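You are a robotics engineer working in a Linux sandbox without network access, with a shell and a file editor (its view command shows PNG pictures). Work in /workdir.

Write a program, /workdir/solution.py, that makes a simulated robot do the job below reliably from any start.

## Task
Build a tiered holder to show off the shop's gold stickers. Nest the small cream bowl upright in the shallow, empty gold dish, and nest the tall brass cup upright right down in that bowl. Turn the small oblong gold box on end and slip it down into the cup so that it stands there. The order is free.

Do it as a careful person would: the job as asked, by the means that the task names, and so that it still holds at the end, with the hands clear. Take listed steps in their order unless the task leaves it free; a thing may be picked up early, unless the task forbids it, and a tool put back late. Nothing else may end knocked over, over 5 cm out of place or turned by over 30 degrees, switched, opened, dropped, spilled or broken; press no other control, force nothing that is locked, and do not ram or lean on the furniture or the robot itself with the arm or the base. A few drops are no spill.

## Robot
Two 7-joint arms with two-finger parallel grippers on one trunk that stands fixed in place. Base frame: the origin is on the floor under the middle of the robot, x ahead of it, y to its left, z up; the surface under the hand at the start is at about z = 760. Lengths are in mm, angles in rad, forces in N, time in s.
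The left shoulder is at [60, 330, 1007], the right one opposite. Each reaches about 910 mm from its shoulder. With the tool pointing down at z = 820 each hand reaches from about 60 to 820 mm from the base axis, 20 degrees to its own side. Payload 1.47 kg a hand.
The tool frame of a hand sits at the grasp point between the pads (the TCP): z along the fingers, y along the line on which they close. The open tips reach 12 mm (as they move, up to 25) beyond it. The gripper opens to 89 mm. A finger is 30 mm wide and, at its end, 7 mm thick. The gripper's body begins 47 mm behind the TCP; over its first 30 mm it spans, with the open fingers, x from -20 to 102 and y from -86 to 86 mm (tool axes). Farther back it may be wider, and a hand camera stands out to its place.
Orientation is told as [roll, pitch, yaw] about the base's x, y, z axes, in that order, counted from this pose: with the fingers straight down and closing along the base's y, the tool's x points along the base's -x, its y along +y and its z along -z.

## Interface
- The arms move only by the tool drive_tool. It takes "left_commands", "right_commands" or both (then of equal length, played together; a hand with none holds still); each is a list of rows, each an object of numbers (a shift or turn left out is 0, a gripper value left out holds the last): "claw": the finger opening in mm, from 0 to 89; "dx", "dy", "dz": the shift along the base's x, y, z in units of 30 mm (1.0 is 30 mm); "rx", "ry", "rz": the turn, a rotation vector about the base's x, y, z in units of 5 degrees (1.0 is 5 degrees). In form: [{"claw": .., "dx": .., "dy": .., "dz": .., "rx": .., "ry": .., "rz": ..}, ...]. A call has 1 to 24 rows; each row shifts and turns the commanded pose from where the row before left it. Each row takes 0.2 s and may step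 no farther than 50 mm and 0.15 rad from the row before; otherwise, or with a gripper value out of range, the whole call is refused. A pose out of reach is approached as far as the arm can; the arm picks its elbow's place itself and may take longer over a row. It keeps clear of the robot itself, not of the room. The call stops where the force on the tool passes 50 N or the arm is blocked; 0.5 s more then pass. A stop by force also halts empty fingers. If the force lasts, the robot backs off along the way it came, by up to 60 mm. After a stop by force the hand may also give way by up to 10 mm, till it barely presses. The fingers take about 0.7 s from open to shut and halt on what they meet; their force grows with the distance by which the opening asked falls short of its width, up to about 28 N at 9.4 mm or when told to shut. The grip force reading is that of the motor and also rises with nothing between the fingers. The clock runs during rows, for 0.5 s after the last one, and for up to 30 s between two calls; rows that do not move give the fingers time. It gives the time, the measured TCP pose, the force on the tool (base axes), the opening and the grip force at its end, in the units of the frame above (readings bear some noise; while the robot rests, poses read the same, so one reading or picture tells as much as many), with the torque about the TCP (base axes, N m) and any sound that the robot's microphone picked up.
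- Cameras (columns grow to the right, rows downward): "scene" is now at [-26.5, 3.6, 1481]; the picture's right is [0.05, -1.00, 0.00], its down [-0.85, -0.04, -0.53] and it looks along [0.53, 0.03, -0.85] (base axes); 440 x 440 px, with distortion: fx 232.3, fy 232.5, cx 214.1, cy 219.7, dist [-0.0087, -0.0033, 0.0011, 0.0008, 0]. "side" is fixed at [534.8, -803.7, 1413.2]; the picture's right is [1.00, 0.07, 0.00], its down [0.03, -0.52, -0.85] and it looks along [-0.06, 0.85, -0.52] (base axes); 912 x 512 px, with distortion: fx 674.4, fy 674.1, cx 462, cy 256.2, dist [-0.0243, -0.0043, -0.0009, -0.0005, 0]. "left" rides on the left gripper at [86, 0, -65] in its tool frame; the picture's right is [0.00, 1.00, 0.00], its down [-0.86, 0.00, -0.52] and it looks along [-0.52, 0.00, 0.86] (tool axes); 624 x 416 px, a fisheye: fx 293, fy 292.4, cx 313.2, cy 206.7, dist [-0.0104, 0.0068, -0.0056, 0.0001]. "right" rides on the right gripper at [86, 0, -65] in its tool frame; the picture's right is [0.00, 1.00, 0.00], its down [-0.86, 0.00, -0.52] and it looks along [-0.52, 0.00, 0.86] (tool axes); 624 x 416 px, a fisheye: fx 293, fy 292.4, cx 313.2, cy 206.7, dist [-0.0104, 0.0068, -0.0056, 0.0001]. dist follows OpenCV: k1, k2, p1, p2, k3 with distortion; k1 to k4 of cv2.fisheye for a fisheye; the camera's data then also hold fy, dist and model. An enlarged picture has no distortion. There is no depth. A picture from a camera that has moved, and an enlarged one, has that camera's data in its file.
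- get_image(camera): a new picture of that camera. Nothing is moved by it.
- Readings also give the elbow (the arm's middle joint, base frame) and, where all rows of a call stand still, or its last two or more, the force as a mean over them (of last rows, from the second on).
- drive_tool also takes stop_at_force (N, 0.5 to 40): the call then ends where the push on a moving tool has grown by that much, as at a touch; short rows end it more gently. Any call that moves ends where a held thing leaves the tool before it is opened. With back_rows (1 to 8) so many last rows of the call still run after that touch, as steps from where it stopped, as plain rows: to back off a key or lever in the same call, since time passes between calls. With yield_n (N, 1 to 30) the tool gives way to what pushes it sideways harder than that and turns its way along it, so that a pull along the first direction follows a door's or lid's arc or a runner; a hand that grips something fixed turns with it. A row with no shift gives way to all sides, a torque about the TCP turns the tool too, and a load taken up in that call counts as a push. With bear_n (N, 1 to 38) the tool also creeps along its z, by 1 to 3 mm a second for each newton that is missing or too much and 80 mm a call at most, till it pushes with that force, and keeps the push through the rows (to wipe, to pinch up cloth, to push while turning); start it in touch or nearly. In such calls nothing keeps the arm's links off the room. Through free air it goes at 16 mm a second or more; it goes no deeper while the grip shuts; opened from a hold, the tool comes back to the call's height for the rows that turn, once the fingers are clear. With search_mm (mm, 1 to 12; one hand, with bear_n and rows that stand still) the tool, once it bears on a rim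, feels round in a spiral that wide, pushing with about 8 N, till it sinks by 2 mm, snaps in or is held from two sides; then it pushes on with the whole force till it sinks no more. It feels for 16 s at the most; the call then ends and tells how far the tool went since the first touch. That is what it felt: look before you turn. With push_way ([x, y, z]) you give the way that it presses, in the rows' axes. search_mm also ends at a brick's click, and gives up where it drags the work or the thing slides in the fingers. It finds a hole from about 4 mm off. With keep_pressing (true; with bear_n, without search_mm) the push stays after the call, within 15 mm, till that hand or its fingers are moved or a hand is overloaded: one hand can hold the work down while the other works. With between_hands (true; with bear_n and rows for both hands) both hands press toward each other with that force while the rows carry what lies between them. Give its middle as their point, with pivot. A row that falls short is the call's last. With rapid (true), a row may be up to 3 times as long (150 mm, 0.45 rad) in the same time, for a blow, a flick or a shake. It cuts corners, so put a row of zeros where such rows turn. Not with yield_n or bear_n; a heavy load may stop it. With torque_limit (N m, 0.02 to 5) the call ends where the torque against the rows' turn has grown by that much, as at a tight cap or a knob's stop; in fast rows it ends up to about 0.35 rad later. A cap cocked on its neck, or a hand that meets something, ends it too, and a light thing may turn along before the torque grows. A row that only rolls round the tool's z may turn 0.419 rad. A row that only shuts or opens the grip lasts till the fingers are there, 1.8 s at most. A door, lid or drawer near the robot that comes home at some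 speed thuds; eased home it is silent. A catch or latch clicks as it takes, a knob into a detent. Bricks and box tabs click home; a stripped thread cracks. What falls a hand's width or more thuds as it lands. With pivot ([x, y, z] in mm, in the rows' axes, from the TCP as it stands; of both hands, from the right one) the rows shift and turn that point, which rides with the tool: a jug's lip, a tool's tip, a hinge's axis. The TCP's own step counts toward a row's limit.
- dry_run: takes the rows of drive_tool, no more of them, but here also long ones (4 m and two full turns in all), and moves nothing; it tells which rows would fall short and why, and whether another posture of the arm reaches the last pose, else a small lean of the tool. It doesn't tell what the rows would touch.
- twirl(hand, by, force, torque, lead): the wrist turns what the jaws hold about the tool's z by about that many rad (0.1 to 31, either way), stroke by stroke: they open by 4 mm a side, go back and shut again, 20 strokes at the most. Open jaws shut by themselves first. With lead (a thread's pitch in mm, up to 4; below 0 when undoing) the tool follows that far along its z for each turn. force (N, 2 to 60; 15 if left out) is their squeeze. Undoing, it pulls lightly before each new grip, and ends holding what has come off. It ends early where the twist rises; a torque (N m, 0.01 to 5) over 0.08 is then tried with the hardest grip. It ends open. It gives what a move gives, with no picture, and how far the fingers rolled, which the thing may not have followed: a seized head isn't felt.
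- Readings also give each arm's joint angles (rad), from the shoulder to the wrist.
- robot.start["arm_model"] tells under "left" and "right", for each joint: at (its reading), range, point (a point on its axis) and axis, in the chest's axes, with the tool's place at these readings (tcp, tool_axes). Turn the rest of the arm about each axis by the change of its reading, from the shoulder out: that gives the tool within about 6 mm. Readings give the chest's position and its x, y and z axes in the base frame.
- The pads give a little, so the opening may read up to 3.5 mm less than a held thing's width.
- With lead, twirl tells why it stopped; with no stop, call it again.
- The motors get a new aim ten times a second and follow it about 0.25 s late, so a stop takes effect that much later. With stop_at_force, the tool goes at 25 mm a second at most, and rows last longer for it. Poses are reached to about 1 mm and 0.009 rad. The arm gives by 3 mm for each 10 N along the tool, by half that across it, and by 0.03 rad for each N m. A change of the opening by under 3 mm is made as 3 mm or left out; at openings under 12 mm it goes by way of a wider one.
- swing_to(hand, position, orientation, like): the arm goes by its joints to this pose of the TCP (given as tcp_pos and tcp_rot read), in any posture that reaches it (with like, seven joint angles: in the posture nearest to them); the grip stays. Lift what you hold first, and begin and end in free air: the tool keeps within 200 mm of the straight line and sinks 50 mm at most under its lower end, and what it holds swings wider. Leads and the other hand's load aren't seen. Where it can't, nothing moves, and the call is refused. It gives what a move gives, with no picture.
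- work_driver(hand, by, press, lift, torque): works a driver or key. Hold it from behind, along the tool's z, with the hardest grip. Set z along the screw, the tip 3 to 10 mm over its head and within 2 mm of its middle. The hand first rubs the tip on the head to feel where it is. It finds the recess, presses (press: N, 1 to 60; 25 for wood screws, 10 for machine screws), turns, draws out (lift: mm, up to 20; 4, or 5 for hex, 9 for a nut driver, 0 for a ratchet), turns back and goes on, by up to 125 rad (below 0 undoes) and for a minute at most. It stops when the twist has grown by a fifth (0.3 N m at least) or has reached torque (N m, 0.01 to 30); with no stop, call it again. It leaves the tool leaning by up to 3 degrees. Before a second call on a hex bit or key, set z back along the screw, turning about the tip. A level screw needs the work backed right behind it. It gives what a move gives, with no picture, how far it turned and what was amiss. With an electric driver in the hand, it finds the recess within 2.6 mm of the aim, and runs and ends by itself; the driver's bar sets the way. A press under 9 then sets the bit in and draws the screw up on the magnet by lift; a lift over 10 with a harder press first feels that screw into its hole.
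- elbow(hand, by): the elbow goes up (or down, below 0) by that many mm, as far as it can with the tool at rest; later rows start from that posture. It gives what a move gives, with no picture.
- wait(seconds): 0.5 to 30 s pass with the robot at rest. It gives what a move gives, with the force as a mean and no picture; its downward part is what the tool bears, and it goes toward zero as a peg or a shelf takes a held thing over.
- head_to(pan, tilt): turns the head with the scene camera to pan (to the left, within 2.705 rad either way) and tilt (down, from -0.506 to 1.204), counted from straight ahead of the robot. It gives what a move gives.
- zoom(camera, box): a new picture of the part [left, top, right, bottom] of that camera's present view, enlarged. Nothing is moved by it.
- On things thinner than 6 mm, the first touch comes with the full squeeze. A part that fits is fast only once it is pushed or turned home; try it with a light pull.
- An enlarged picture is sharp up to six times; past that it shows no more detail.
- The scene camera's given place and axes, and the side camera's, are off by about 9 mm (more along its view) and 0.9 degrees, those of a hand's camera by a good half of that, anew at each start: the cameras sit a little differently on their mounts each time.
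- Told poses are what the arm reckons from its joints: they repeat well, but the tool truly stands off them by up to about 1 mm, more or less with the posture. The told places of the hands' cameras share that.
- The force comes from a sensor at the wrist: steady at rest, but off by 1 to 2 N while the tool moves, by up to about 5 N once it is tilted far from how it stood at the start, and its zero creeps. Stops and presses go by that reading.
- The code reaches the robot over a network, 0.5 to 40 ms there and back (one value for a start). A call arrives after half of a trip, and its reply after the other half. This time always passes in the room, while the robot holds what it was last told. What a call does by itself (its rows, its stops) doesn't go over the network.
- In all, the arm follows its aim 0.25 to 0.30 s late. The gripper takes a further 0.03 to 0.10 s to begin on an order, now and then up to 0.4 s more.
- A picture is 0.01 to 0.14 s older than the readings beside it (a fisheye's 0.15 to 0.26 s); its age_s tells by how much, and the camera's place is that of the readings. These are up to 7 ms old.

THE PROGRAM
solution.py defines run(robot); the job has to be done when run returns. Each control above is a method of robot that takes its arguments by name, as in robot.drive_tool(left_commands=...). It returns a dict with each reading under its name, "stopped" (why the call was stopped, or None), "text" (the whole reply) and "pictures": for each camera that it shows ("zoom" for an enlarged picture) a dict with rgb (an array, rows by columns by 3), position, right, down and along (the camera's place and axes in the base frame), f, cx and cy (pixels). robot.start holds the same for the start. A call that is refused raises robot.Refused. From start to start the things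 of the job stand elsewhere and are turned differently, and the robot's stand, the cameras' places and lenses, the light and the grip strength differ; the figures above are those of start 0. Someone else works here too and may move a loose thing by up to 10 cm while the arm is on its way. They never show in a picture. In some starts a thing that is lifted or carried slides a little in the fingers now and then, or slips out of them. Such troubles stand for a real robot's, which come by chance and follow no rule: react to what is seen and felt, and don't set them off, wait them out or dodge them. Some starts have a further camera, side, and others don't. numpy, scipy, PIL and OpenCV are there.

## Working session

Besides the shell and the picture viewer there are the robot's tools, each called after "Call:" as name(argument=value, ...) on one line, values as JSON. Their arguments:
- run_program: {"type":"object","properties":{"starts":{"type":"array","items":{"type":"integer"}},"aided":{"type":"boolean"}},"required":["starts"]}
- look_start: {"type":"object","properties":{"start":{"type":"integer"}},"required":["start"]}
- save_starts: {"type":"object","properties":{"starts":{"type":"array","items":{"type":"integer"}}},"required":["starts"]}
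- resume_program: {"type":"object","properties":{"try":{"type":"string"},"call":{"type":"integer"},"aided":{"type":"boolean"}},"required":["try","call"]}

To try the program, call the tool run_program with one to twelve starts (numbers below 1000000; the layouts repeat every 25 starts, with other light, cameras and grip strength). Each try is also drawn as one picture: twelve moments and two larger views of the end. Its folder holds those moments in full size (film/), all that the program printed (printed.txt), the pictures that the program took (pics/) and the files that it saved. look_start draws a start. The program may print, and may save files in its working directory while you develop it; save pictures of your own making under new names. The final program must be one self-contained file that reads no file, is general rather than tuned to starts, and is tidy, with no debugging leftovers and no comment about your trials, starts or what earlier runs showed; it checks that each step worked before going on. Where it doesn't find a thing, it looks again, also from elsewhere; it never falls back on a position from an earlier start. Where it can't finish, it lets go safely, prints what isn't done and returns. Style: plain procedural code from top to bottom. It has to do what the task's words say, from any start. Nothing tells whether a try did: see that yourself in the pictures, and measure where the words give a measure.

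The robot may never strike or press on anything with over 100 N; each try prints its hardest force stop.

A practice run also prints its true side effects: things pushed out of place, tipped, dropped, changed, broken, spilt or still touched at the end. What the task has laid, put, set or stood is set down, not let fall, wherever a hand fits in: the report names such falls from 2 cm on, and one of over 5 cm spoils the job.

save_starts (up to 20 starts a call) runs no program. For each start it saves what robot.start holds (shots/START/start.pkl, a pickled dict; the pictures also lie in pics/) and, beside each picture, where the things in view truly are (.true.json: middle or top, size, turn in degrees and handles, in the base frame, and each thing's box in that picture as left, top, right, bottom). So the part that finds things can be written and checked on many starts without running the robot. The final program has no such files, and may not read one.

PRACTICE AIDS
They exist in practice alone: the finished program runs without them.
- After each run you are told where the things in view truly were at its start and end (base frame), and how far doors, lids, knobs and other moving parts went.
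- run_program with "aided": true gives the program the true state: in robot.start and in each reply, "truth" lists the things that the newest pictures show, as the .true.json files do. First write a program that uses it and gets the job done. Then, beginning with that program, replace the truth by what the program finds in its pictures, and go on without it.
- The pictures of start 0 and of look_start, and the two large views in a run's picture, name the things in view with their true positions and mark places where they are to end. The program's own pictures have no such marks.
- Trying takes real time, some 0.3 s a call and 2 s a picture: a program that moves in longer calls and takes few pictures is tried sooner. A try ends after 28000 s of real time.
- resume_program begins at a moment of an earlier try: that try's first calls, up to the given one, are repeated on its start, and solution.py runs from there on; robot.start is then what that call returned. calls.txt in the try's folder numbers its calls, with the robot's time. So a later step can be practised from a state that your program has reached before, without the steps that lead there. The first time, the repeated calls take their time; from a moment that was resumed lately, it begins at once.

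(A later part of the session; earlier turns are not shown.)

```bash
cd /workdir && cat src/d_job.py src/z_debug.py
```

```text
# ---------------------------------------------------------------- picking up

def grips(thing):
    """Ways to take the thing: (cost, tool pose, opening, width when shut, the thing with its z as it is to stand)."""
    kind, centre, axes = thing["kind"], thing["centre"], thing["axes"]
    found = []

    def add(cost, position, pointing, closing, opening, shut, taken=thing):
        for flip in (1, -1):
            tool_axes = np.column_stack([np.cross(flip * closing, pointing), flip * closing, pointing])
            found.append((cost, (position, tool_axes), opening, shut, taken))

    if kind != "box":
        radius, above, flare = {"bowl": (54.5, 7.0, np.radians(12)), "cup": (39.5, -2.0, 0.0)}[kind]
        for bearing in range(0, 360, 20):
            out, up = axes @ heading(bearing), axes[:, 2]
            add(0.0, centre + radius * out + above * up, -np.cos(flare) * up - np.sin(flare) * out,
                np.cos(flare) * out - np.sin(flare) * up, 30, 6)
    elif lean(thing) < 35:
        for n, cost in ((1, 0.0), (0, 0.6)):
            for slant in np.radians([0, 18, -18]):
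                add(cost + abs(slant), centre + (BOX[2] / 2 - 2.5) * axes[:, 2], turn(slant * axes[:, n]) @ -axes[:, 2],
                    axes[:, n], BOX[n] + (10 if thing["sunk"] else 24), BOX[n])
    else:
        n = int(np.argmin(np.abs(axes[2, :2])))
        up = axes[:, 1 - n] * np.sign(axes[2, 1 - n])
        for end in (1, -1):
            taken = dict(thing, axes=axes * [1, end, end])
            top = taken["axes"][:, 2]
            for slant, cost in ((38, 0.0), (25, 0.8)):
                pointing = -np.cos(np.radians(slant)) * up - np.sin(np.radians(slant)) * top
                add(cost, centre + 15 * top + (BOX[1 - n] / 2 + 1) * up, pointing, axes[:, n], BOX[n] + 22, BOX[n], taken)
    return found


def placings(job, hand, thing, pose, places, room, opening):
    """Options (cost, hand, poses, place) for standing the thing, held at pose, upright at one of the places (cost, point)."""
    points, options = hand_points(opening), []
    for spin in range(-180, 180, 20):
        rotation = turn(np.radians(spin) * UP) @ righting(thing)
        for cost, place in places:
            goal = placing(thing, pose, rotation, place)
            twist = abs(angles_of(hand, goal)[0] - angles_of(hand, pose)[0])
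            cost += crowding(room, goal[0] + points @ goal[1].T) + twist / 600 + hand_cost(job, hand, place)
            options.append((cost, hand, [goal, backed(goal, 60), raised(goal)], place))
    return options


def pick_up(job, kind, views, places):
    """Take the thing in a grip that also serves to stand it at one of the places."""
    thing = levelled(job["things"][kind])
    room = free_room(heights_with(job, [kind]))
    options = []
    for cost, pose, opening, shut, taken in grips(thing):
        cost += crowding(room, pose[0] + hand_points(opening) @ pose[1].T)
        options += [(cost + hand_cost(job, hand, pose[0]), hand, [pose, (pose[0] + 70 * UP, pose[1]), raised(pose)], opening, shut, taken)
                    for hand in SIDE]
    best = None
    for _ in range(4):
        option = choose(job, options)
        options = [other for other in options if other is not option]
        try:
            cost = option[0] + choose(job, placings(job, option[1], option[5], option[2][0], places, room, option[3]))[0]
        except Trouble:
            continue
        if best is None or cost < best[0]:
            best = (cost,) + option[1:]
    if best is None:
        raise Trouble(f"no grip on the {kind} serves")
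    _, hand, (pose, *_), opening, shut, taken = best
    job["last"] = hand, pose

    set_jaws(job, hand, opening)
    go(job, hand, backed(pose, 58))
    view = look(job, hand)
    near = fit(taken, [view], (6, 6, 1, 1, 1, 3))
    if near["support"] < 0.7 or apart(near["centre"], taken["centre"]) > 6:
        job["last"] = None
        raise Trouble(f"the {kind} is no longer where it was")
    near = levelled(fit(taken, views + [view], (4, 4, 3, 3, 3, 3)))
    rotation = near["axes"] @ taken["axes"].T
    pose = near["centre"] + rotation @ (pose[0] - taken["centre"]), rotation @ pose[1]
    move(job, hand, *backed(pose, 40))
    if move(job, hand, pose[0], touch=5) and np.linalg.norm(tool(job, hand)[0] - pose[0]) > 5:
        raise Trouble(f"the hand met something on its way to the {kind}")
    set_jaws(job, hand, 0)
    if abs(width(job, hand) - shut) > 4:
        set_jaws(job, hand, opening)
        raise Trouble(f"the fingers missed the {kind}")
    job["held"] = {"hand": hand, "thing": dict(near, sunk=False), "pose": pose, "opening": opening, "shut": shut}
    job["nested"].discard(kind)


# ---------------------------------------------------------------- carrying and setting down

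def holding(job):
    return job["held"] is not None and width(job, job["held"]["hand"]) > job["held"]["shut"] - 4


def in_hand(job):
    """The held thing as it stands now."""
    held = job["held"]
    if not holding(job):
        raise Trouble(f"the {held['thing']['kind']} has slipped out")
    return carried(held["thing"], held["pose"], tool(job, held["hand"]))


def carry(job, goal):
    """Bring the held thing over the tool pose goal, in the two legs on which it need be lifted least."""
    hand, thing = job["held"]["hand"], in_hand(job)
    start = tool(job, hand)
    points = np.vstack([hand_points(job["held"]["shut"]), (outline(thing) - start[0]) @ start[1]])
    # Clear things show only in parts, so whatever adjoins something tall counts as tall.
    heights = np.maximum(heights_with(job, [thing["kind"]]), ndimage.maximum_filter(job["map"], 23) * (job["map"] > 0))
    # The box can slide far in the fingers and still be held, so it gets a wider berth.
    beside, above = (9, 35) if thing["kind"] == "box" else (5, 5)
    tops = TABLE + 12 + ndimage.maximum_filter(heights + above * (heights > 0), beside)
    first, last = angles_of(hand, start), angles_of(hand, goal)
    steps = np.linspace(0, 1, 16)[:, None]
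    options = []
    for share in (0.0, 0.5):
        middle = first + share * (last - first)
        angles = np.vstack([first + steps * (middle - first), middle + steps * (last - middle)])
        shapes = np.array([points @ attitude(*a).T for a in angles])
        for via in [(start[0] + goal[0]) / 2, *plane((240, 700, -400, 401), 0, 50).reshape(-1, 3)]:
            way = np.vstack([start[0] + steps * (via - start[0]), via + steps * (goal[0] - via)])
            levels = (tops[cells(way[:, None] + shapes, tops.shape)] - shapes[..., 2]).reshape(2, -1).max(1)
            levels = np.maximum(levels, [start[0][2] + 20, goal[0][2]])
            cost = (levels.mean() + 0.15 * (apart(start[0], via) + apart(via, goal[0]))) / 40 - 0.01 * share
            options.append((cost, hand, [(at_height(via, level), attitude(*middle)) for level in levels]))
    end_of_first, start_of_second = choose(job, options, False)[2]
    move(job, hand, at_height(start[0], end_of_first[0][2]), step=15, slack=25)
    move(job, hand, *end_of_first, step=25)
    if abs(start_of_second[0][2] - end_of_first[0][2]) > 3:
        move(job, hand, *start_of_second, step=15, touch=6 if start_of_second[0][2] < end_of_first[0][2] else None)
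    move(job, hand, at_height(goal[0], tool(job, hand)[0][2]), goal[1], step=25)


def see_held(job):
    """A view in which the held thing is measured afresh, as it may have slid or swivelled in the fingers."""
    held = job["held"]
    view = look(job, held["hand"])
    thing, pose = in_hand(job), tool(job, held["hand"])
    play = (3 if thing["kind"] == "box" else 0.8, 0.3, 3, 0.5, 4, 0.2)
    best = fit(thing, [view], play, pose)
    if best["support"] < 0.85:
        for swivel in (0, 10, -10, 20, -20, 32, -32):
            for slide in range(0, 61 if thing["kind"] == "box" else 19, 6):
                slid = carried(thing, pose, (pose[0] - slide * UP, turn(np.radians(swivel) * pose[1][:, 1]) @ pose[1]))
                slid = fit(slid, [view], np.multiply(play, 2), pose, 7)
                best = slid if slid["support"] > best["support"] + 0.04 else best
    if best["support"] > 0.6:
        held["thing"], held["pose"] = best, pose
    return view


def resting_place(job, kind):
    return job["things"][BASE[kind]]["centre"] - SINK[kind] * UP


def follow_base(job, kind, view):
    """Measure what the held thing goes into, in a view past the held thing."""
    base = job["things"][BASE[kind]]
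    view = without(view, outline(in_hand(job)), 4)
    near = fit(base, [view], (6, 6, 0.7, 0.5, 0.5, 0.5))
    if near["support"] < 0.7 or near["shown"] < 0.2:
        near = recognise(base["kind"], [view], around(base["centre"], 190))
    if near is None:
        job["unsure"].add(base["kind"])
        raise Trouble(f"the {base['kind']} is no longer where it was")
    job["things"][base["kind"]] = near


def set_down(job, places, nesting):
    """Stand the held thing at one of the places, or in its base, and let go."""
    hand, thing = job["held"]["hand"], in_hand(job)
    kind, opening = thing["kind"], job["held"]["opening"]
    room = free_room(heights_with(job, [kind]))
    _, _, (goal, *_), place = choose(job, placings(job, hand, thing, tool(job, hand), places, room, opening))
    hover = 14 + (SINK[kind] if nesting else 0)
    carry(job, (goal[0] + hover * UP, goal[1]))
    for attempt in range(6):
        view = see_held(job)
        if nesting:
            follow_base(job, kind, view)
            place = resting_place(job, kind)
        thing, pose = in_hand(job), tool(job, hand)
        goal = placing(thing, pose, righting(thing) if lean(thing) > (1.5 if nesting else 5) else np.eye(3), place)
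        move(job, hand, at_height(goal[0], max(pose[0][2], goal[0][2] + hover)), goal[1], step=15)
        if attempt < 3 and (apart(foot(thing), place) > 8 or lean(thing) > 6):
            continue
        touched = move(job, hand, goal[0] + 10 * UP, step=10, touch=4) or move(job, hand, goal[0] - 20 * UP, step=3, touch=2)
        if 3 < tool(job, hand)[0][2] - goal[0][2] < 12:
            touched = move(job, hand, goal[0] - 20 * UP, step=2, touch=2)
        in_hand(job)
        if touched and tool(job, hand)[0][2] < goal[0][2] + 9:
            break
        move(job, hand, at_height(goal[0], max(tool(job, hand)[0][2] + 15, goal[0][2] + hover)), step=15)
    else:
        raise Trouble(f"the {kind} does not come to rest")
    let_go(job, job["held"]["shut"] + 9 if kind == "box" and nesting else opening - 4, nesting)


def let_go(job, opening, sunk=False):
    held = job["held"]
    hand = held["hand"]
    thing = carried(held["thing"], held["pose"], tool(job, hand))
    job["things"][thing["kind"]], job["held"] = dict(thing, sunk=sunk), None
    set_jaws(job, hand, opening)
    move(job, hand, backed(tool(job, hand), 45)[0], step=12, slack=20)


def free_places(job, kind):
    """Bare spots of the desk within easy reach, as (cost, point), best a little way from where the thing is to go."""
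    room = ndimage.distance_transform_edt(heights_with(job, [kind]) == 0, sampling=MAP_STEP)
    spots = plane((240, 460, -400, 401), TABLE, 30).reshape(-1, 3)
    base = job["things"][BASE[kind]]["centre"]
    costs = [max(0.0, 100 - clear) / 40 + abs(apart(spot, base) - 230) / 200
             + max(0.0, 300 - apart(np.abs(spot), SHOULDER)) / 60
             for spot, clear in zip(spots, room[cells(spots, room.shape)])]
    return sorted(zip(costs, spots), key=lambda place: place[0])[:24]


def put_aside(job):
    if holding(job):
        set_down(job, free_places(job, job["held"]["thing"]["kind"]), False)


def lower_to_touch(job):
    if holding(job):
        move(job, job["hand"], at_height(tool(job, job["hand"])[0], TABLE + 30), step=5, touch=3)


def withdraw(job):
    if job["held"]:
        let_go(job, job["held"]["opening"])
    rise(job, job["hand"])


def recover(job):
    """After a trouble: set down what is still held, on a bare spot or else where it is, and draw the hand up."""
    for remedy in (put_aside, put_aside, lower_to_touch, withdraw):
        if job["last"]:
            job["failed"].append(job["last"])
        job["last"] = None
        try:
            remedy(job)
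        except Trouble as trouble:
            print("While making safe:", trouble)


# ---------------------------------------------------------------- the job

def inside(job, kind):
    """Whether the thing, as last seen, is over its base."""
    thing, base = job["things"][kind], job["things"][BASE[kind]]
    return thing is not None and base is not None and apart(thing["centre"], base["centre"]) < RADIUS[base["kind"]]


def nested(job, kind):
    """Whether the thing, as last seen, stands upright right down in its base."""
    thing, off = job["things"][kind], foot(job["things"][kind]) - resting_place(job, kind)
    most_lean, most_off = np.add((14, 24) if kind == "box" else (7, 10), min(job["tries"][kind], 4))
    return lean(thing) < most_lean and np.hypot(*off[:2]) < most_off and abs(off[2]) < 7


def examine(job, kind):
    """Look at the thing and, from the top down, at what it should stand in; note what is nested and give the views."""
    views = past = locate(job, kind)
    while kind in BASE and (kind in job["nested"] or inside(job, kind)):
        thing, base = job["things"][kind], BASE[kind]
        past = [without(view, outline(thing)) for view in past]
        under = make_thing(base, foot(thing) + SINK[kind] * thing["axes"][:, 2], sunk=base in job["nested"])
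        under = fit(under, past, (8, 8, 1.5, 1, 1, 1))
        if under["sharpness"] < 0.11 or under["shown"] < 0.06:
            under = recognise(base, past, around(thing["centre"], 190), job["things"][base])
        job["things"][base] = under or job["things"][base]
        job["nested"].discard(kind)
        if not nested(job, kind):
            break
        job["nested"].add(kind)
        kind = base
    return views


def next_thing(job):
    """The lowest thing that is not nested yet or, before that, the uppermost of those that stand in it."""
    kinds = list(BASE)
    while kinds and kinds[0] in job["nested"]:
        kinds.pop(0)
    while len(kinds) > 1 and inside(job, kinds[1]):
        kinds.pop(0)
    return kinds[0] if kinds else None


def advance(job, kind):
    """Bring the thing one step on: into its base if that is ready and it is on end, or else upright onto the desk."""
    if BASE[kind] in job["unsure"]:
        examine(job, BASE[kind])
        return
    views = examine(job, kind)
    if kind != next_thing(job):
        return
    lower = list(BASE)[:list(BASE).index(kind)]
    nesting = job["nested"].issuperset(lower) and lean(job["things"][kind]) < 35
    places = [(0.0, resting_place(job, kind))] if nesting else free_places(job, kind)
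    pick_up(job, kind, views, places)
    set_down(job, places, nesting)
    job["tries"][kind] += nesting


def run(robot):
    job = {"robot": robot, "reading": robot.start, "hand": "right", "error": dict.fromkeys(SIDE, np.zeros(6)),
           "things": {}, "held": None, "last": None, "failed": [], "nested": set(), "unsure": {"dish"},
           "tries": dict.fromkeys(BASE, 0)}
    survey(job)
    for _ in range(30):
        kind = next_thing(job)
        if kind is None:
            break
        try:
            job["last"] = None
            advance(job, kind)
        except Trouble as trouble:
            print(f"While working on the {kind}:", trouble)
            recover(job)
    for hand in SIDE:
        try:
            park(job, hand)
        except Trouble as trouble:
            print(f"The {hand} hand is not parked:", trouble)
    for kind, base in BASE.items():
        print(f"The {kind} {'stands' if kind in job['nested'] else 'does NOT stand'} in the {base}.")


# ======== development logging only
import pickle, time, traceback
np.set_printoptions(precision=1, suppress=True, linewidth=200)
_N={'dish':'coin dish','bowl':'small bowl','cup':'brass cup','box':'gold sticker box'}
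_D={'T':{},'n':0,'log':open('log.txt','w',buffering=1),'job':None}
def _log(*a):
    j=_D['job']; _D['log'].write('%6.1f '%(j['reading']['t'] if j else 0)+' '.join(str(np.round(x,2) if isinstance(x,float) else x) for x in a)+'\n')
def _cmp(t):
    if t is None: return 'None'
    s='%s %s lean %.1f sup %.2f shown %.2f'%(t['kind'],t['centre'],lean(t),t.get('support',0),t.get('shown',0))
    T=_D['T'].get(_N[t['kind']])
    if T:
        mid=t['centre']-t['axes'][:,2]*{'dish':8,'bowl':23.7,'cup':50,'box':0}[t['kind']]
        s+=' | err %s true tilt %s z %s'%(mid-T['centre'],T.get('tilt'),T['foot_top_z'])
    return s
class _Robot:
    def __init__(s,r): s._r=r; s.start=r.start; s.Refused=r.Refused
    def __getattr__(s,n):
        def call(**k):
            try: r=getattr(s._r,n)(**k)
            except s.Refused as e: _log('REFUSED',n,str(e)[:150]); raise
            if n=='get_image':
                for t in r.get('truth',[]):
                    if 'centre' in t: _D['T'][t['name']]=t
            if r.get('stopped'): _log('  stop:',r['stopped'][:90])
            if 'sound' in r: _log('  sound',r['sound'])
            return r
        return call
def _wrap(name,after=None,before=None):
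    f=globals()[name]
    def g(*a,**k):
        if before: before(*a,**k)
        t=time.process_time(); r=f(*a,**k); _D['dt']=time.process_time()-t
        if after: after(r,*a,**k)
        return r
    globals()[name]=g
def _look(v,job,hand):
    _D['n']+=1; v['n']=_D['n']
    pickle.dump({'pic':{**v['picture'],'rgb':cv2.imencode('.png',v['picture']['rgb'])[1]},'T':dict(_D['T']),'pose':tool(job,hand),'w':width(job,hand),'hand':hand,'error':job['error'][hand]},open('v%03d.pkl'%_D['n'],'wb'))
_wrap('look',_look)
_wrap('calibrate',lambda r,v:_log('calib',r[:3],np.degrees(r[3:]),'dt',_D['dt']))
_wrap('recognise',lambda r,k,v,*a,**kw:_log('recognise',[x['n'] for x in v][:3],_cmp(r),'dt',_D['dt']))
_wrap('map_desk',lambda r,v:(np.save('map.npy',r.astype('uint8')),_log('map dt',_D['dt'])))
def _st(job,h): return '%s %s %s w %.1f q %s'%(h,tool(job,h)[0],angles_of(h,tool(job,h)),width(job,h),np.array(job['reading'][h+'_joint angles']))
_wrap('pick_up',lambda r,job,*a:_log('picked',_st(job,job['hand']),_cmp(job['held']['thing']),'dt',_D['dt']))
_wrap('carry',lambda r,job,*a:_log('carried',_st(job,job['held']['hand']),'dt',_D['dt']))
_wrap('see_held',lambda r,job:_log('held',r['n'],_cmp(in_hand(job))))
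_wrap('follow_base',lambda r,job,k,v:_log('base',_cmp(job['things'][BASE[k]])))
_wrap('let_go',None,lambda job,*o:_log('let go',_st(job,job['held']['hand']),'foot',foot(carried(job['held']['thing'],job['held']['pose'],tool(job,job['held']['hand']))),'F',job['reading'][job['held']['hand']+'_wrist_force']))
_wrap('survey',None,lambda job:_D.update(job=job))
_wrap('recover',None,lambda job:_log('RECOVER',_st(job,job['hand'])))
_wrap('examine',lambda r,job,k:_log('examined',k,sorted(job['nested']),*['%s %s s%.2f'%(n,t['centre'],t.get('sharpness',0)) for n,t in job['things'].items() if t]))
_PATH=open('path.txt','w',buffering=1)
_wrap('drive',lambda r,job,h,rows,**k:_PATH.write('%.1f %s F %s %s\n'%(job['reading']['t'],_st(job,h),job['reading'][h+'_wrist_force'],k or '')))
_print=print
def print(*a): _print(*a); _log('>>',*a)
_run=run
def run(robot):
    try: _run(_Robot(robot))
    except Exception: _log(traceback.format_exc()); raise
    _log('end cpu',time.process_time()); _log('FINAL',{k:(_D['T'][n]['centre'],_D['T'][n].get('tilt')) for k,n in _N.items() if n in _D['T']})
```

```bash
cd /workdir && ls runs/016_start220 | head -80; grep -v calib runs/016_start220/log.txt | cut -c1-220 | tail -50
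```

```text
calls.txt
film
film.png
log.txt
map.npy
path.txt
pics
printed.txt
solution.py
v001.pkl
v002.pkl
v003.pkl
v004.pkl
v005.pkl
v006.pkl
v007.pkl
v008.pkl
v009.pkl
v010.pkl
v011.pkl
v012.pkl
v013.pkl
v014.pkl
v015.pkl
v016.pkl
v017.pkl
v018.pkl
v019.pkl
v020.pkl
v021.pkl
v022.pkl
v023.pkl
v024.pkl
v025.pkl
v026.pkl
v027.pkl
v028.pkl
v029.pkl
v030.pkl
v031.pkl
v032.pkl
v033.pkl
v034.pkl
v035.pkl
v036.pkl
v037.pkl
v038.pkl
v039.pkl
v040.pkl
v041.pkl
v042.pkl
  93.9 recognise [17, 18] bowl [ 307.  -281.9  808.8] lean 2.3 sup 1.00 shown 1.00 | err [-0.8 -0.4  1.1] true tilt 0 z [760.0, 809.0] dt 0.47
  93.9 examined bowl [] dish [336.3 -70.6 777.3] s0.38 bowl [ 307.  -281.9  808.8] s0.74 cup [294.7 181.6 859.7] s0.65 box [814.8 -17.7 777. ] s0.59
 106.5 picked right [ 361.6 -281.5  815.2] [269.9  -0.2 -12.4] w 5.6 q [ 0.2 -0.1 -0.   2.6  0.   0.8 -1.4] bowl [ 307.  -281.3  808. ] lean 0.0 sup 0.99 shown 0.96 | err [-0.  -0.3  0.3] true tilt 0 z [760.0, 809.0] dt 
 112.0 carried right [390.4 -70.  850.2] [269.8   0.3 -12. ] w 5.6 q [ 0.4  0.1  0.2  2.2  0.1  1.  -1. ] dt 0.28
 113.0 held 20 bowl [335.6 -69.1 842.2] lean 0.3 sup 0.97 shown 0.68 | err [-0.5 -0.1 -0.5] true tilt 1 z [794.0, 844.0]
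 113.0 base dish [336.3 -69.5 777.1] lean 0.9 sup 1.00 shown 0.43 | err [0.2 0.4 0.1] true tilt 0 z [760.0, 778.0]
 115.3   stop: stopped in row 6 (right hand): the force on the tool changed by as much as was asked; the 
 117.0 let go right [390.7 -70.9 819.8] [269.9   0.3 -12. ] w 5.6 q [ 0.4  0.2  0.2  2.3  0.1  0.9 -1. ] foot [335.6 -69.8 763.7] F [0.0, 0.4, -1.5]
 127.4 recognise [21, 22] bowl [337.5 -69.3 812.9] lean 1.5 sup 1.00 shown 0.98 | err [-0.1 -0.5  1.2] true tilt 0 z [764.0, 813.0] dt 0.47
 127.4 examined bowl ['bowl'] dish [336.7 -70.4 778.1] s0.55 bowl [337.5 -69.3 812.9] s0.71 cup [294.7 181.6 859.7] s0.65 box [814.8 -17.7 777. ] s0.59
 138.4 recognise [23, 24] cup [294.3 181.1 859. ] lean 1.3 sup 1.00 shown 1.00 | err [-0.7 -1.4 -1. ] true tilt 0 z [760.0, 860.0] dt 0.58
 138.4 examined cup ['bowl'] dish [336.7 -70.4 778.1] s0.55 bowl [337.5 -69.3 812.9] s0.71 cup [294.3 181.1 859. ] s0.81 box [814.8 -17.7 777. ] s0.59
 154.5 picked left [323.9 154.9 857.8] [230.5  -0.2   0. ] w 6.4 q [ 0.6 -0.3  0.   2.7  0.   0.8  1.5] cup [293.7 180.8 860. ] lean 0.0 sup 1.00 shown 0.97 | err [-0.3 -1.2  0. ] true tilt 0 z [760.0, 860.0] dt 4.66
 160.9 carried left [368.  -95.1 929.8] [230.6   0.1  -0.2] w 6.4 q [ 0.7  0.2  0.3  1.9 -0.1  1.1  1.9] dt 0.41
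 162.0 held 26 cup [336.4 -71.  929.8] lean 0.4 sup 0.98 shown 0.64 | err [-0.6 -1.4 -0.2] true tilt 0 z [830.0, 930.0]
 162.0 base bowl [337.9 -69.8 813. ] lean 1.5 sup 1.00 shown 0.56 | err [ 0.2 -0.9  1.3] true tilt 0 z [764.0, 813.0]
 165.0   stop: stopped in row 6 (left hand): the force on the tool changed by as much as was asked; the c
 166.7 let go left [369.6 -93.3 881.2] [230.6   0.1  -0.2] w 6.4 q [ 0.7  0.3  0.3  1.9 -0.1  0.9  1.9] foot [337.6 -70.3 781.3] F [-0.2, -0.4, -1.8]
 177.7 recognise [27, 28] cup [336.5 -69.4 881.2] lean 2.0 sup 0.98 shown 1.00 | err [ 1.1 -1.1  0.2] true tilt 1 z [780.0, 882.0] dt 0.43
 177.7 examined cup ['bowl', 'cup'] dish [336.3 -71.  778.4] s0.61 bowl [336.8 -71.2 813.3] s0.74 cup [336.5 -69.4 881.2] s0.71 box [814.8 -17.7 777. ] s0.59
 186.5 recognise [29, 30] box [817.  -18.1 777. ] lean 89.7 sup 0.94 shown 1.00 | err [ 0.  -1.1  2. ] true tilt 0 z [760.0, 791.0] dt 1.94
 186.5 examined box ['bowl', 'cup'] dish [336.3 -71.  778.4] s0.61 bowl [336.8 -71.2 813.3] s0.74 cup [336.5 -69.4 881.2] s0.71 box [817.  -18.1 777. ] s0.96
 204.4 picked left [801.9 -17.7 791.9] [177.7  38.1  -0.3] w 37.2 q [ 0.5  1.2 -0.1  1.  -0.4  0.4  0.8] box [816.8 -18.3 775.3] lean 90.0 sup 0.96 shown 1.00 | err [-0.2 -1.3  0.3] true tilt 0 z [760.0, 791.0] dt 3.79
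 218.4   stop: stopped in row 5 (left hand): the held thing left the tool; the commanded pose is now the 
 219.8 >> While working on the box: stopped in row 5 (left hand): the held thing left the tool; the commanded pose is now the measured one
 219.8 RECOVER left [332.2 112.9 843.8] [188.4  14.   -0.2] w 0.0 q [ 0.9 -0.3 -0.1  2.8 -0.5  0.5  1.3]
 219.8 let go left [332.2 112.9 843.8] [188.4  14.   -0.2] w 0.0 q [ 0.9 -0.3 -0.1  2.8 -0.5  0.5  1.3] foot [384.4 120.8 802.5] F [0.1, -0.1, -0.2]
 230.8 recognise [32, 33] box [343.8 106.4 776.7] lean 89.7 sup 0.98 shown 1.00 | err [ 0.8 -0.6  1.7] true tilt 0 z [760.0, 791.0] dt 2.02
 230.8 examined box ['bowl', 'cup'] dish [336.3 -71.  778.4] s0.61 bowl [336.8 -71.2 813.3] s0.74 cup [336.5 -69.4 881.2] s0.71 box [343.8 106.4 776.7] s0.70
 248.3 picked left [328.7 105.6 791.8] [183.6  37.9   0. ] w 37.2 q [ 0.5 -0.1  0.3  2.8 -1.6  0.5  2.4] box [343.2 106.4 775.3] lean 90.0 sup 0.99 shown 1.00 | err [ 0.2 -0.6  0.3] true tilt 0 z [760.0, 791.0] dt 2.91
 256.5 carried left [340.2 157.2 845.4] [123.9 -52.   -0.3] w 37.2 q [ 1.1  0.5 -0.4  1.9 -0.1  1.6 -0.3] dt 0.21
 257.5 held 35 box [333.5 165.9 812.4] lean 13.2 sup 1.00 shown 0.63 | err [-0.5 -0.1  0.4] true tilt 76 z [760.0, 865.0]
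 265.6 held 36 box [329.6 169.9 824.1] lean 0.4 sup 0.98 shown 0.63 | err [-1.4 -0.1  0.1] true tilt 90 z [774.0, 874.0]
 267.3   stop: stopped in row 5 (left hand): the force on the tool changed by as much as was asked; the c
 268.8 let go left [341.1 155.1 839.3] [123.7 -65.5  -0.2] w 37.2 q [ 1.   0.7 -0.4  1.7 -0.1  1.8 -0.3] foot [329.6 170.5 760.3] F [0.0, -0.6, 0.6]
 280.0 recognise [37, 38] box [330.9 169.  810.6] lean 0.2 sup 0.99 shown 1.00 | err [-0.1 -1.   0.6] true tilt 90 z [760.0, 860.0] dt 2.1
 280.0 examined box ['bowl', 'cup'] dish [336.3 -71.  778.4] s0.61 bowl [336.8 -71.2 813.3] s0.74 cup [336.5 -69.4 881.2] s0.71 box [330.9 169.  810.6] s0.48
 294.1 picked left [330.5 169.2 857.5] [33.4  0.1 -0. ] w 30.4 q [ 0.6 -0.4 -0.   2.7 -0.   0.8 -2. ] box [330.7 169.2 810. ] lean 0.0 sup 1.00 shown 1.00 | err [-0.3 -0.8  0. ] true tilt 90 z [760.0, 860.0] dt 1.17
 301.1 carried left [ 336.3  -70.4 1027.5] [33.5 -0.2 -0.1] w 30.4 q [ 0.7  0.   0.3  1.8 -0.   1.3 -1.6] dt 0.29
 302.2 held 40 box [338.  -69.5 977. ] lean 0.3 sup 0.94 shown 0.79 | err [-0.  -0.5 -0. ] true tilt 90 z [927.0, 1028.0]
 302.2 base cup [336.8 -68.3 880.6] lean 1.9 sup 1.00 shown 0.76 | err [ 1.3 -0.  -0.4] true tilt 1 z [780.0, 882.0]
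 309.1   stop: stopped in row 6 (left hand): the force on the tool changed by as much as was asked; the c
 310.8 let go left [335.9 -68.7 885.5] [33.5 -0.2 -0.1] w 30.4 q [ 0.7  0.1  0.3  2.1 -0.1  0.9 -1.6] foot [337.3 -68.5 784.8] F [0.1, -0.1, 0.3]
 321.5 recognise [41, 42] box [334.  -68.8 835.6] lean 2.0 sup 1.00 shown 1.00 | err [-3.  -0.8  0.6] true tilt 89 z [785.0, 886.0] dt 1.67
 321.5 examined box ['bowl', 'box', 'cup'] dish [337.  -69.6 777.1] s0.41 bowl [338.2 -69.1 812.3] s0.63 cup [336.2 -69.2 880.8] s0.83 box [334.  -68.8 835.6] s0.91
 327.1 >> The bowl stands in the dish.
 327.1 >> The cup stands in the bowl.
 327.1 >> The box stands in the cup.
 327.1 end cpu 65.8
 327.1 FINAL {'dish': ([336.0, -70.0, 769.0], 0), 'bowl': ([338.0, -69.0, 788.0], 0), 'cup': ([337.0, -69.0, 831.0], 1), 'box': ([337.0, -68.0, 835.0], 89)}
```

```bash
cd /workdir && grep -v calib runs/016_start233/log.txt | cut -c1-220 | tail -60; cat runs/016_start233/printed.txt; cat summ.py
```

```text
  94.3 examined bowl [] dish [337.4  -0.7 777.5] s0.41 bowl [ 235.1 -217.4  809.4] s0.83 cup [399.8 221.1 859.4] s0.56 box [815.   32.8 775.5] s0.75
 105.5 >> While working on the bowl: the bowl is no longer where it was
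 105.5 RECOVER right [ 281.3 -178.6  873.1] [309.9  -0.1 -12.1] w 29.6 q [ 0.6 -0.4  0.   2.7 -0.   1.1 -1.6]
 115.0 recognise [20, 21] bowl [ 267.4 -270.6  808.8] lean 1.2 sup 1.00 shown 0.85 | err [ 0.5 -0.1  1.1] true tilt 0 z [760.0, 809.0] dt 0.47
 124.3 recognise [22, 23] bowl [ 268.  -270.8  809.5] lean 1.4 sup 1.00 shown 0.97 | err [ 0.5 -0.1  1.8] true tilt 0 z [760.0, 809.0] dt 0.46
 124.3 examined bowl [] dish [337.4  -0.7 777.5] s0.41 bowl [ 268.  -270.8  809.5] s0.81 cup [399.8 221.1 859.4] s0.56 box [815.   32.8 775.5] s0.75
 138.9 picked right [ 322.7 -271.5  815.5] [269.8   0.2 -12. ] w 6.5 q [ 0.2 -0.2 -0.   2.8  0.1  0.8 -1.4] bowl [ 268. -271.  808.] lean 0.0 sup 1.00 shown 0.94 | err [1.  0.  0.3] true tilt 0 z [760.0, 809.0] dt 3.19
 144.4 carried right [379.6 -35.8 849.9] [229.8  -0.3 -12.1] w 6.5 q [ 0.4  0.1  0.2  2.3  0.3  0.8 -0.4] dt 0.46
 145.4 held 25 bowl [337.2  -0.7 840.9] lean 1.2 sup 1.00 shown 0.69 | err [-0.2  0.   0.2] true tilt 1 z [792.0, 842.0]
 145.4 base dish [338.4  -1.3 777.4] lean 0.7 sup 1.00 shown 0.44 | err [ 0.3 -0.3  0.4] true tilt 0 z [760.0, 778.0]
 147.6   stop: stopped in row 5 (right hand): the force on the tool changed by as much as was asked; the 
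 149.2 let go right [381.7 -35.5 822. ] [229.8  -0.2 -12.1] w 6.5 q [ 0.4  0.2  0.2  2.3  0.3  0.7 -0.4] foot [338.5  -1.1 764.2] F [0.1, 0.0, -0.6]
 158.7 recognise [26, 27] bowl [339.7  -1.3 813.1] lean 1.1 sup 1.00 shown 0.98 | err [ 0.3 -0.3  1.4] true tilt 0 z [764.0, 813.0] dt 0.43
 158.7 examined bowl ['bowl'] dish [339.2  -2.4 778.1] s0.65 bowl [339.7  -1.3 813.1] s0.77 cup [399.8 221.1 859.4] s0.56 box [815.   32.8 775.5] s0.75
 168.9 recognise [28, 29] cup [399.8 220.7 859.1] lean 1.0 sup 0.89 shown 1.00 | err [-1.1  0.6 -0.9] true tilt 0 z [760.0, 860.0] dt 0.64
 168.9 examined cup ['bowl'] dish [339.2  -2.4 778.1] s0.65 bowl [339.7  -1.3 813.1] s0.77 cup [399.8 220.7 859.1] s0.67 box [815.   32.8 775.5] s0.75
 181.1 picked left [392.8 182.3 858.2] [169.8  -0.3   0. ] w 6.5 q [ 0.4 -0.2  0.   2.6  0.   0.7  0.2] cup [399.5 220.9 860. ] lean 0.0 sup 0.93 shown 0.97 | err [-1.5 -0.1  0. ] true tilt 0 z [760.0, 860.0] dt 2.58
 186.9 carried left [332.7 -40.2 928.9] [169.8   0.2   0. ] w 6.5 q [ 0.6  0.   0.3  2.1 -0.   1.   0.8] dt 0.27
 187.9 held 31 cup [338.3  -0.8 929.8] lean 0.1 sup 0.99 shown 0.66 | err [-2.7  1.2 -0.2] true tilt 0 z [830.0, 930.0]
 187.9 base bowl [338.3  -1.  813.2] lean 1.1 sup 1.00 shown 0.54 | err [-1.2  0.1  1.5] true tilt 0 z [764.0, 813.0]
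 190.9   stop: stopped in row 5 (left hand): the force on the tool changed by as much as was asked; the c
 192.4 let go left [332.8 -40.8 881.6] [169.9   0.2   0. ] w 6.5 q [ 0.6  0.1  0.3  2.2 -0.   0.9  0.8] foot [338.4  -1.3 782.1] F [-0.6, -0.2, -0.8]
 202.1 recognise [32, 33] cup [338.1   0.5 881.3] lean 2.2 sup 0.99 shown 0.98 | err [-1.4 -0.3  0.3] true tilt 2 z [779.0, 883.0] dt 0.57
 202.1 examined cup ['bowl', 'cup'] dish [337.5  -2.1 777.9] s0.62 bowl [337.7  -2.2 812.8] s0.64 cup [338.1   0.5 881.3] s0.69 box [815.   32.8 775.5] s0.75
 209.8 recognise [34, 35] box [815.2  31.9 776.5] lean 89.3 sup 0.94 shown 1.00 | err [-1.8 -1.1  1.5] true tilt 0 z [760.0, 791.0] dt 1.88
 209.8 examined box ['bowl', 'cup'] dish [337.5  -2.1 777.9] s0.62 bowl [337.7  -2.2 812.8] s0.64 cup [338.1   0.5 881.3] s0.69 box [815.2  31.9 776.5] s0.90
 226.3 picked left [800.2  32.5 791.5] [178.2  38.4   0. ] w 37.1 q [ 0.5  1.1 -0.2  1.2 -0.4  0.3  0.8] box [815.2  32.1 775.3] lean 90.0 sup 0.95 shown 1.00 | err [-1.8 -0.9  0.3] true tilt 0 z [760.0, 791.0] dt 3.46
 235.1   stop: stopped in row 11 (left hand): the held thing left the tool; the commanded pose is now the
 241.9 >> While working on the box: stopped in row 11 (left hand): the held thing left the tool; the commanded pose is now the measured one
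 241.9 RECOVER left [340.4 199.5 844.3] [218.1  -6.9   0.1] w 17.3 q [ 0.5 -0.3 -0.1  2.7  0.1  0.8  1. ]
 241.9 let go left [340.4 199.5 844.3] [218.1  -6.9   0.1] w 17.3 q [ 0.5 -0.3 -0.1  2.7  0.1  0.8  1. ] foot [367.7 220.8 786.9] F [0.0, -0.4, 0.5]
 252.3 recognise [37, 38] box [319.8 184.1 776.6] lean 89.4 sup 0.99 shown 1.00 | err [-2.2  0.1  1.6] true tilt 0 z [760.0, 791.0] dt 2.02
 252.3 examined box ['bowl', 'cup'] dish [337.5  -2.1 777.9] s0.62 bowl [337.7  -2.2 812.8] s0.64 cup [338.1   0.5 881.3] s0.69 box [319.8 184.1 776.6] s0.70
 270.6 picked left [307.6 174.8 791.9] [ 38.4 -37.8   0.1] w 37.1 q [ 0.8 -0.1  0.1  2.8 -1.   0.8 -0.6] box [320.  184.1 775.3] lean 90.0 sup 0.98 shown 1.00 | err [-2.   0.1  0.3] true tilt 0 z [760.0, 791.0] dt 5.48
 273.4   stop: stopped in row 3 (left hand): the held thing left the tool; the commanded pose is now the 
 274.8 >> While working on the box: stopped in row 3 (left hand): the held thing left the tool; the commanded pose is now the measured one
 274.8 RECOVER left [340.  199.1 844.1] [ 38.4 -37.8   0. ] w 26.5 q [ 0.7 -0.3  0.   2.9 -1.   0.8 -0.9]
 274.8 let go left [340.  199.1 844.1] [ 38.4 -37.8   0. ] w 26.5 q [ 0.7 -0.3  0.   2.9 -1.   0.8 -0.9] foot [390.9 239.4 827.6] F [0.5, 0.1, -0.1]
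 285.7 recognise [40, 41] box [351.5 208.7 776.3] lean 89.9 sup 0.97 shown 1.00 | err [-1.5 -0.3  1.3] true tilt 0 z [760.0, 791.0] dt 1.84
 285.7 examined box ['bowl', 'cup'] dish [337.5  -2.1 777.9] s0.62 bowl [337.7  -2.2 812.8] s0.64 cup [338.1   0.5 881.3] s0.69 box [351.5 208.7 776.3] s0.73
 310.9 picked left [339.2 199.5 791.4] [ 38.4 -38.1  -0.2] w 37.1 q [ 0.6 -0.1  0.1  2.8 -1.2  0.7 -0.7] box [351.6 208.9 775.3] lean 90.0 sup 0.99 shown 1.00 | err [-1.4 -0.1  0.3] true tilt 0 z [760.0, 791.0] dt 11.33
 320.2 carried left [338.9 183.3 844.2] [58.3 51.9  0.2] w 37.1 q [ 0.9  0.1 -0.9  2.5  0.8  1.3 -2.7] dt 0.23
 321.2 held 43 box [330.4 170.9 826.5] lean 0.8 sup 1.00 shown 0.57 | err [ 0.4 -0.1  0.5] true tilt 90 z [776.0, 877.0]
 322.8   stop: stopped in row 6 (left hand): the force on the tool changed by as much as was asked; the c
 324.5 let go left [338.4 181.1 827.5] [58.3 51.8  0.3] w 37.1 q [ 0.9  0.2 -0.9  2.5  0.9  1.4 -2.8] foot [330.5 169.2 760. ] F [0.7, -0.2, 1.6]
 336.6 recognise [44, 45] box [328.1 169.  809.5] lean 0.5 sup 0.99 shown 1.00 | err [-1.9 -0.  -0.5] true tilt 90 z [760.0, 860.0] dt 1.87
 336.6 examined box ['bowl', 'cup'] dish [337.5  -2.1 777.9] s0.62 bowl [337.7  -2.2 812.8] s0.64 cup [338.1   0.5 881.3] s0.69 box [328.1 169.  809.5] s0.51
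 350.5 picked left [328.1 169.8 857.3] [148.9   0.   -0.1] w 30.3 q [ 0.5 -0.4  0.   2.7  0.   0.8 -0. ] box [328.1 168.9 810. ] lean 0.0 sup 0.98 shown 1.00 | err [-1.9 -0.1  0. ] true tilt 90 z [760.0, 860.0] dt 1.21
 356.9 carried left [ 338.8   -0.6 1028. ] [148.9   0.   -0.1] w 30.3 q [ 0.6 -0.2  0.3  2.   0.   1.3  0.3] dt 0.2
 357.9 held 47 box [338.7  -0.5 980.6] lean 0.4 sup 0.97 shown 0.78 | err [-2.3  0.5 -0.4] true tilt 90 z [931.0, 1031.0]
 357.9 base cup [338.    1.  880.9] lean 2.2 sup 1.00 shown 0.76 | err [-1.5  0.1 -0.1] true tilt 2 z [779.0, 883.0]
 364.8   stop: stopped in row 5 (left hand): the force on the tool changed by as much as was asked; the c
 366.3 let go left [337.7   2.  882.8] [148.9   0.   -0.1] w 30.3 q [ 0.6 -0.   0.3  2.3  0.   0.8  0.3] foot [337.8   1.4 785.3] F [0.5, -0.3, 0.7]
 375.2 recognise [48, 49] box [336.6   2.6 836. ] lean 2.6 sup 0.96 shown 1.00 | err [-3.4  0.6  1. ] true tilt 91 z [785.0, 886.0] dt 1.81
 375.2 examined box ['bowl', 'box', 'cup'] dish [337.1  -1.1 776.9] s0.52 bowl [338.4  -0.8 812. ] s0.74 cup [337.7   0.5 881. ] s0.73 box [336.6   2.6 836. ] s0.94
 380.5 >> The bowl stands in the dish.
 380.5 >> The cup stands in the bowl.
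 380.5 >> The box stands in the cup.
 380.5 end cpu 83.39
 380.5 FINAL {'dish': ([338.0, -1.0, 769.0], 0), 'bowl': ([340.0, -2.0, 788.0], 0), 'cup': ([340.0, -1.0, 831.0], 2), 'box': ([340.0, 2.0, 835.0], 91)}
While working on the bowl: the bowl is no longer where it was
While working on the box: stopped in row 11 (left hand): the held thing left the tool; the commanded pose is now the measured one
While working on the box: stopped in row 3 (left hand): the held thing left the tool; the commanded pose is now the measured one
The bowl stands in the dish.
The cup stands in the bowl.
The box stands in the cup.
import sys,glob,re
for d in sorted(glob.glob(f'runs/{sys.argv[1]}_start*'),key=lambda d:int(d.split('start')[1])):
    try: L=open(d+'/log.txt').read().split('\n')
    except FileNotFoundError: print(d,'no log'); continue
    print(d,'picks',sum(' picked' in l for l in L),'|',*[l[13:] for l in L if 'FINAL' in l])
    for l in L:
        if re.search(r'>> (?!The \w+ stands in)|REFUSED|RECOVER|Traceback|sound|None dt',l) or ('stop:' in l and 'as was asked' not in l): print('    ',l[:200])
```

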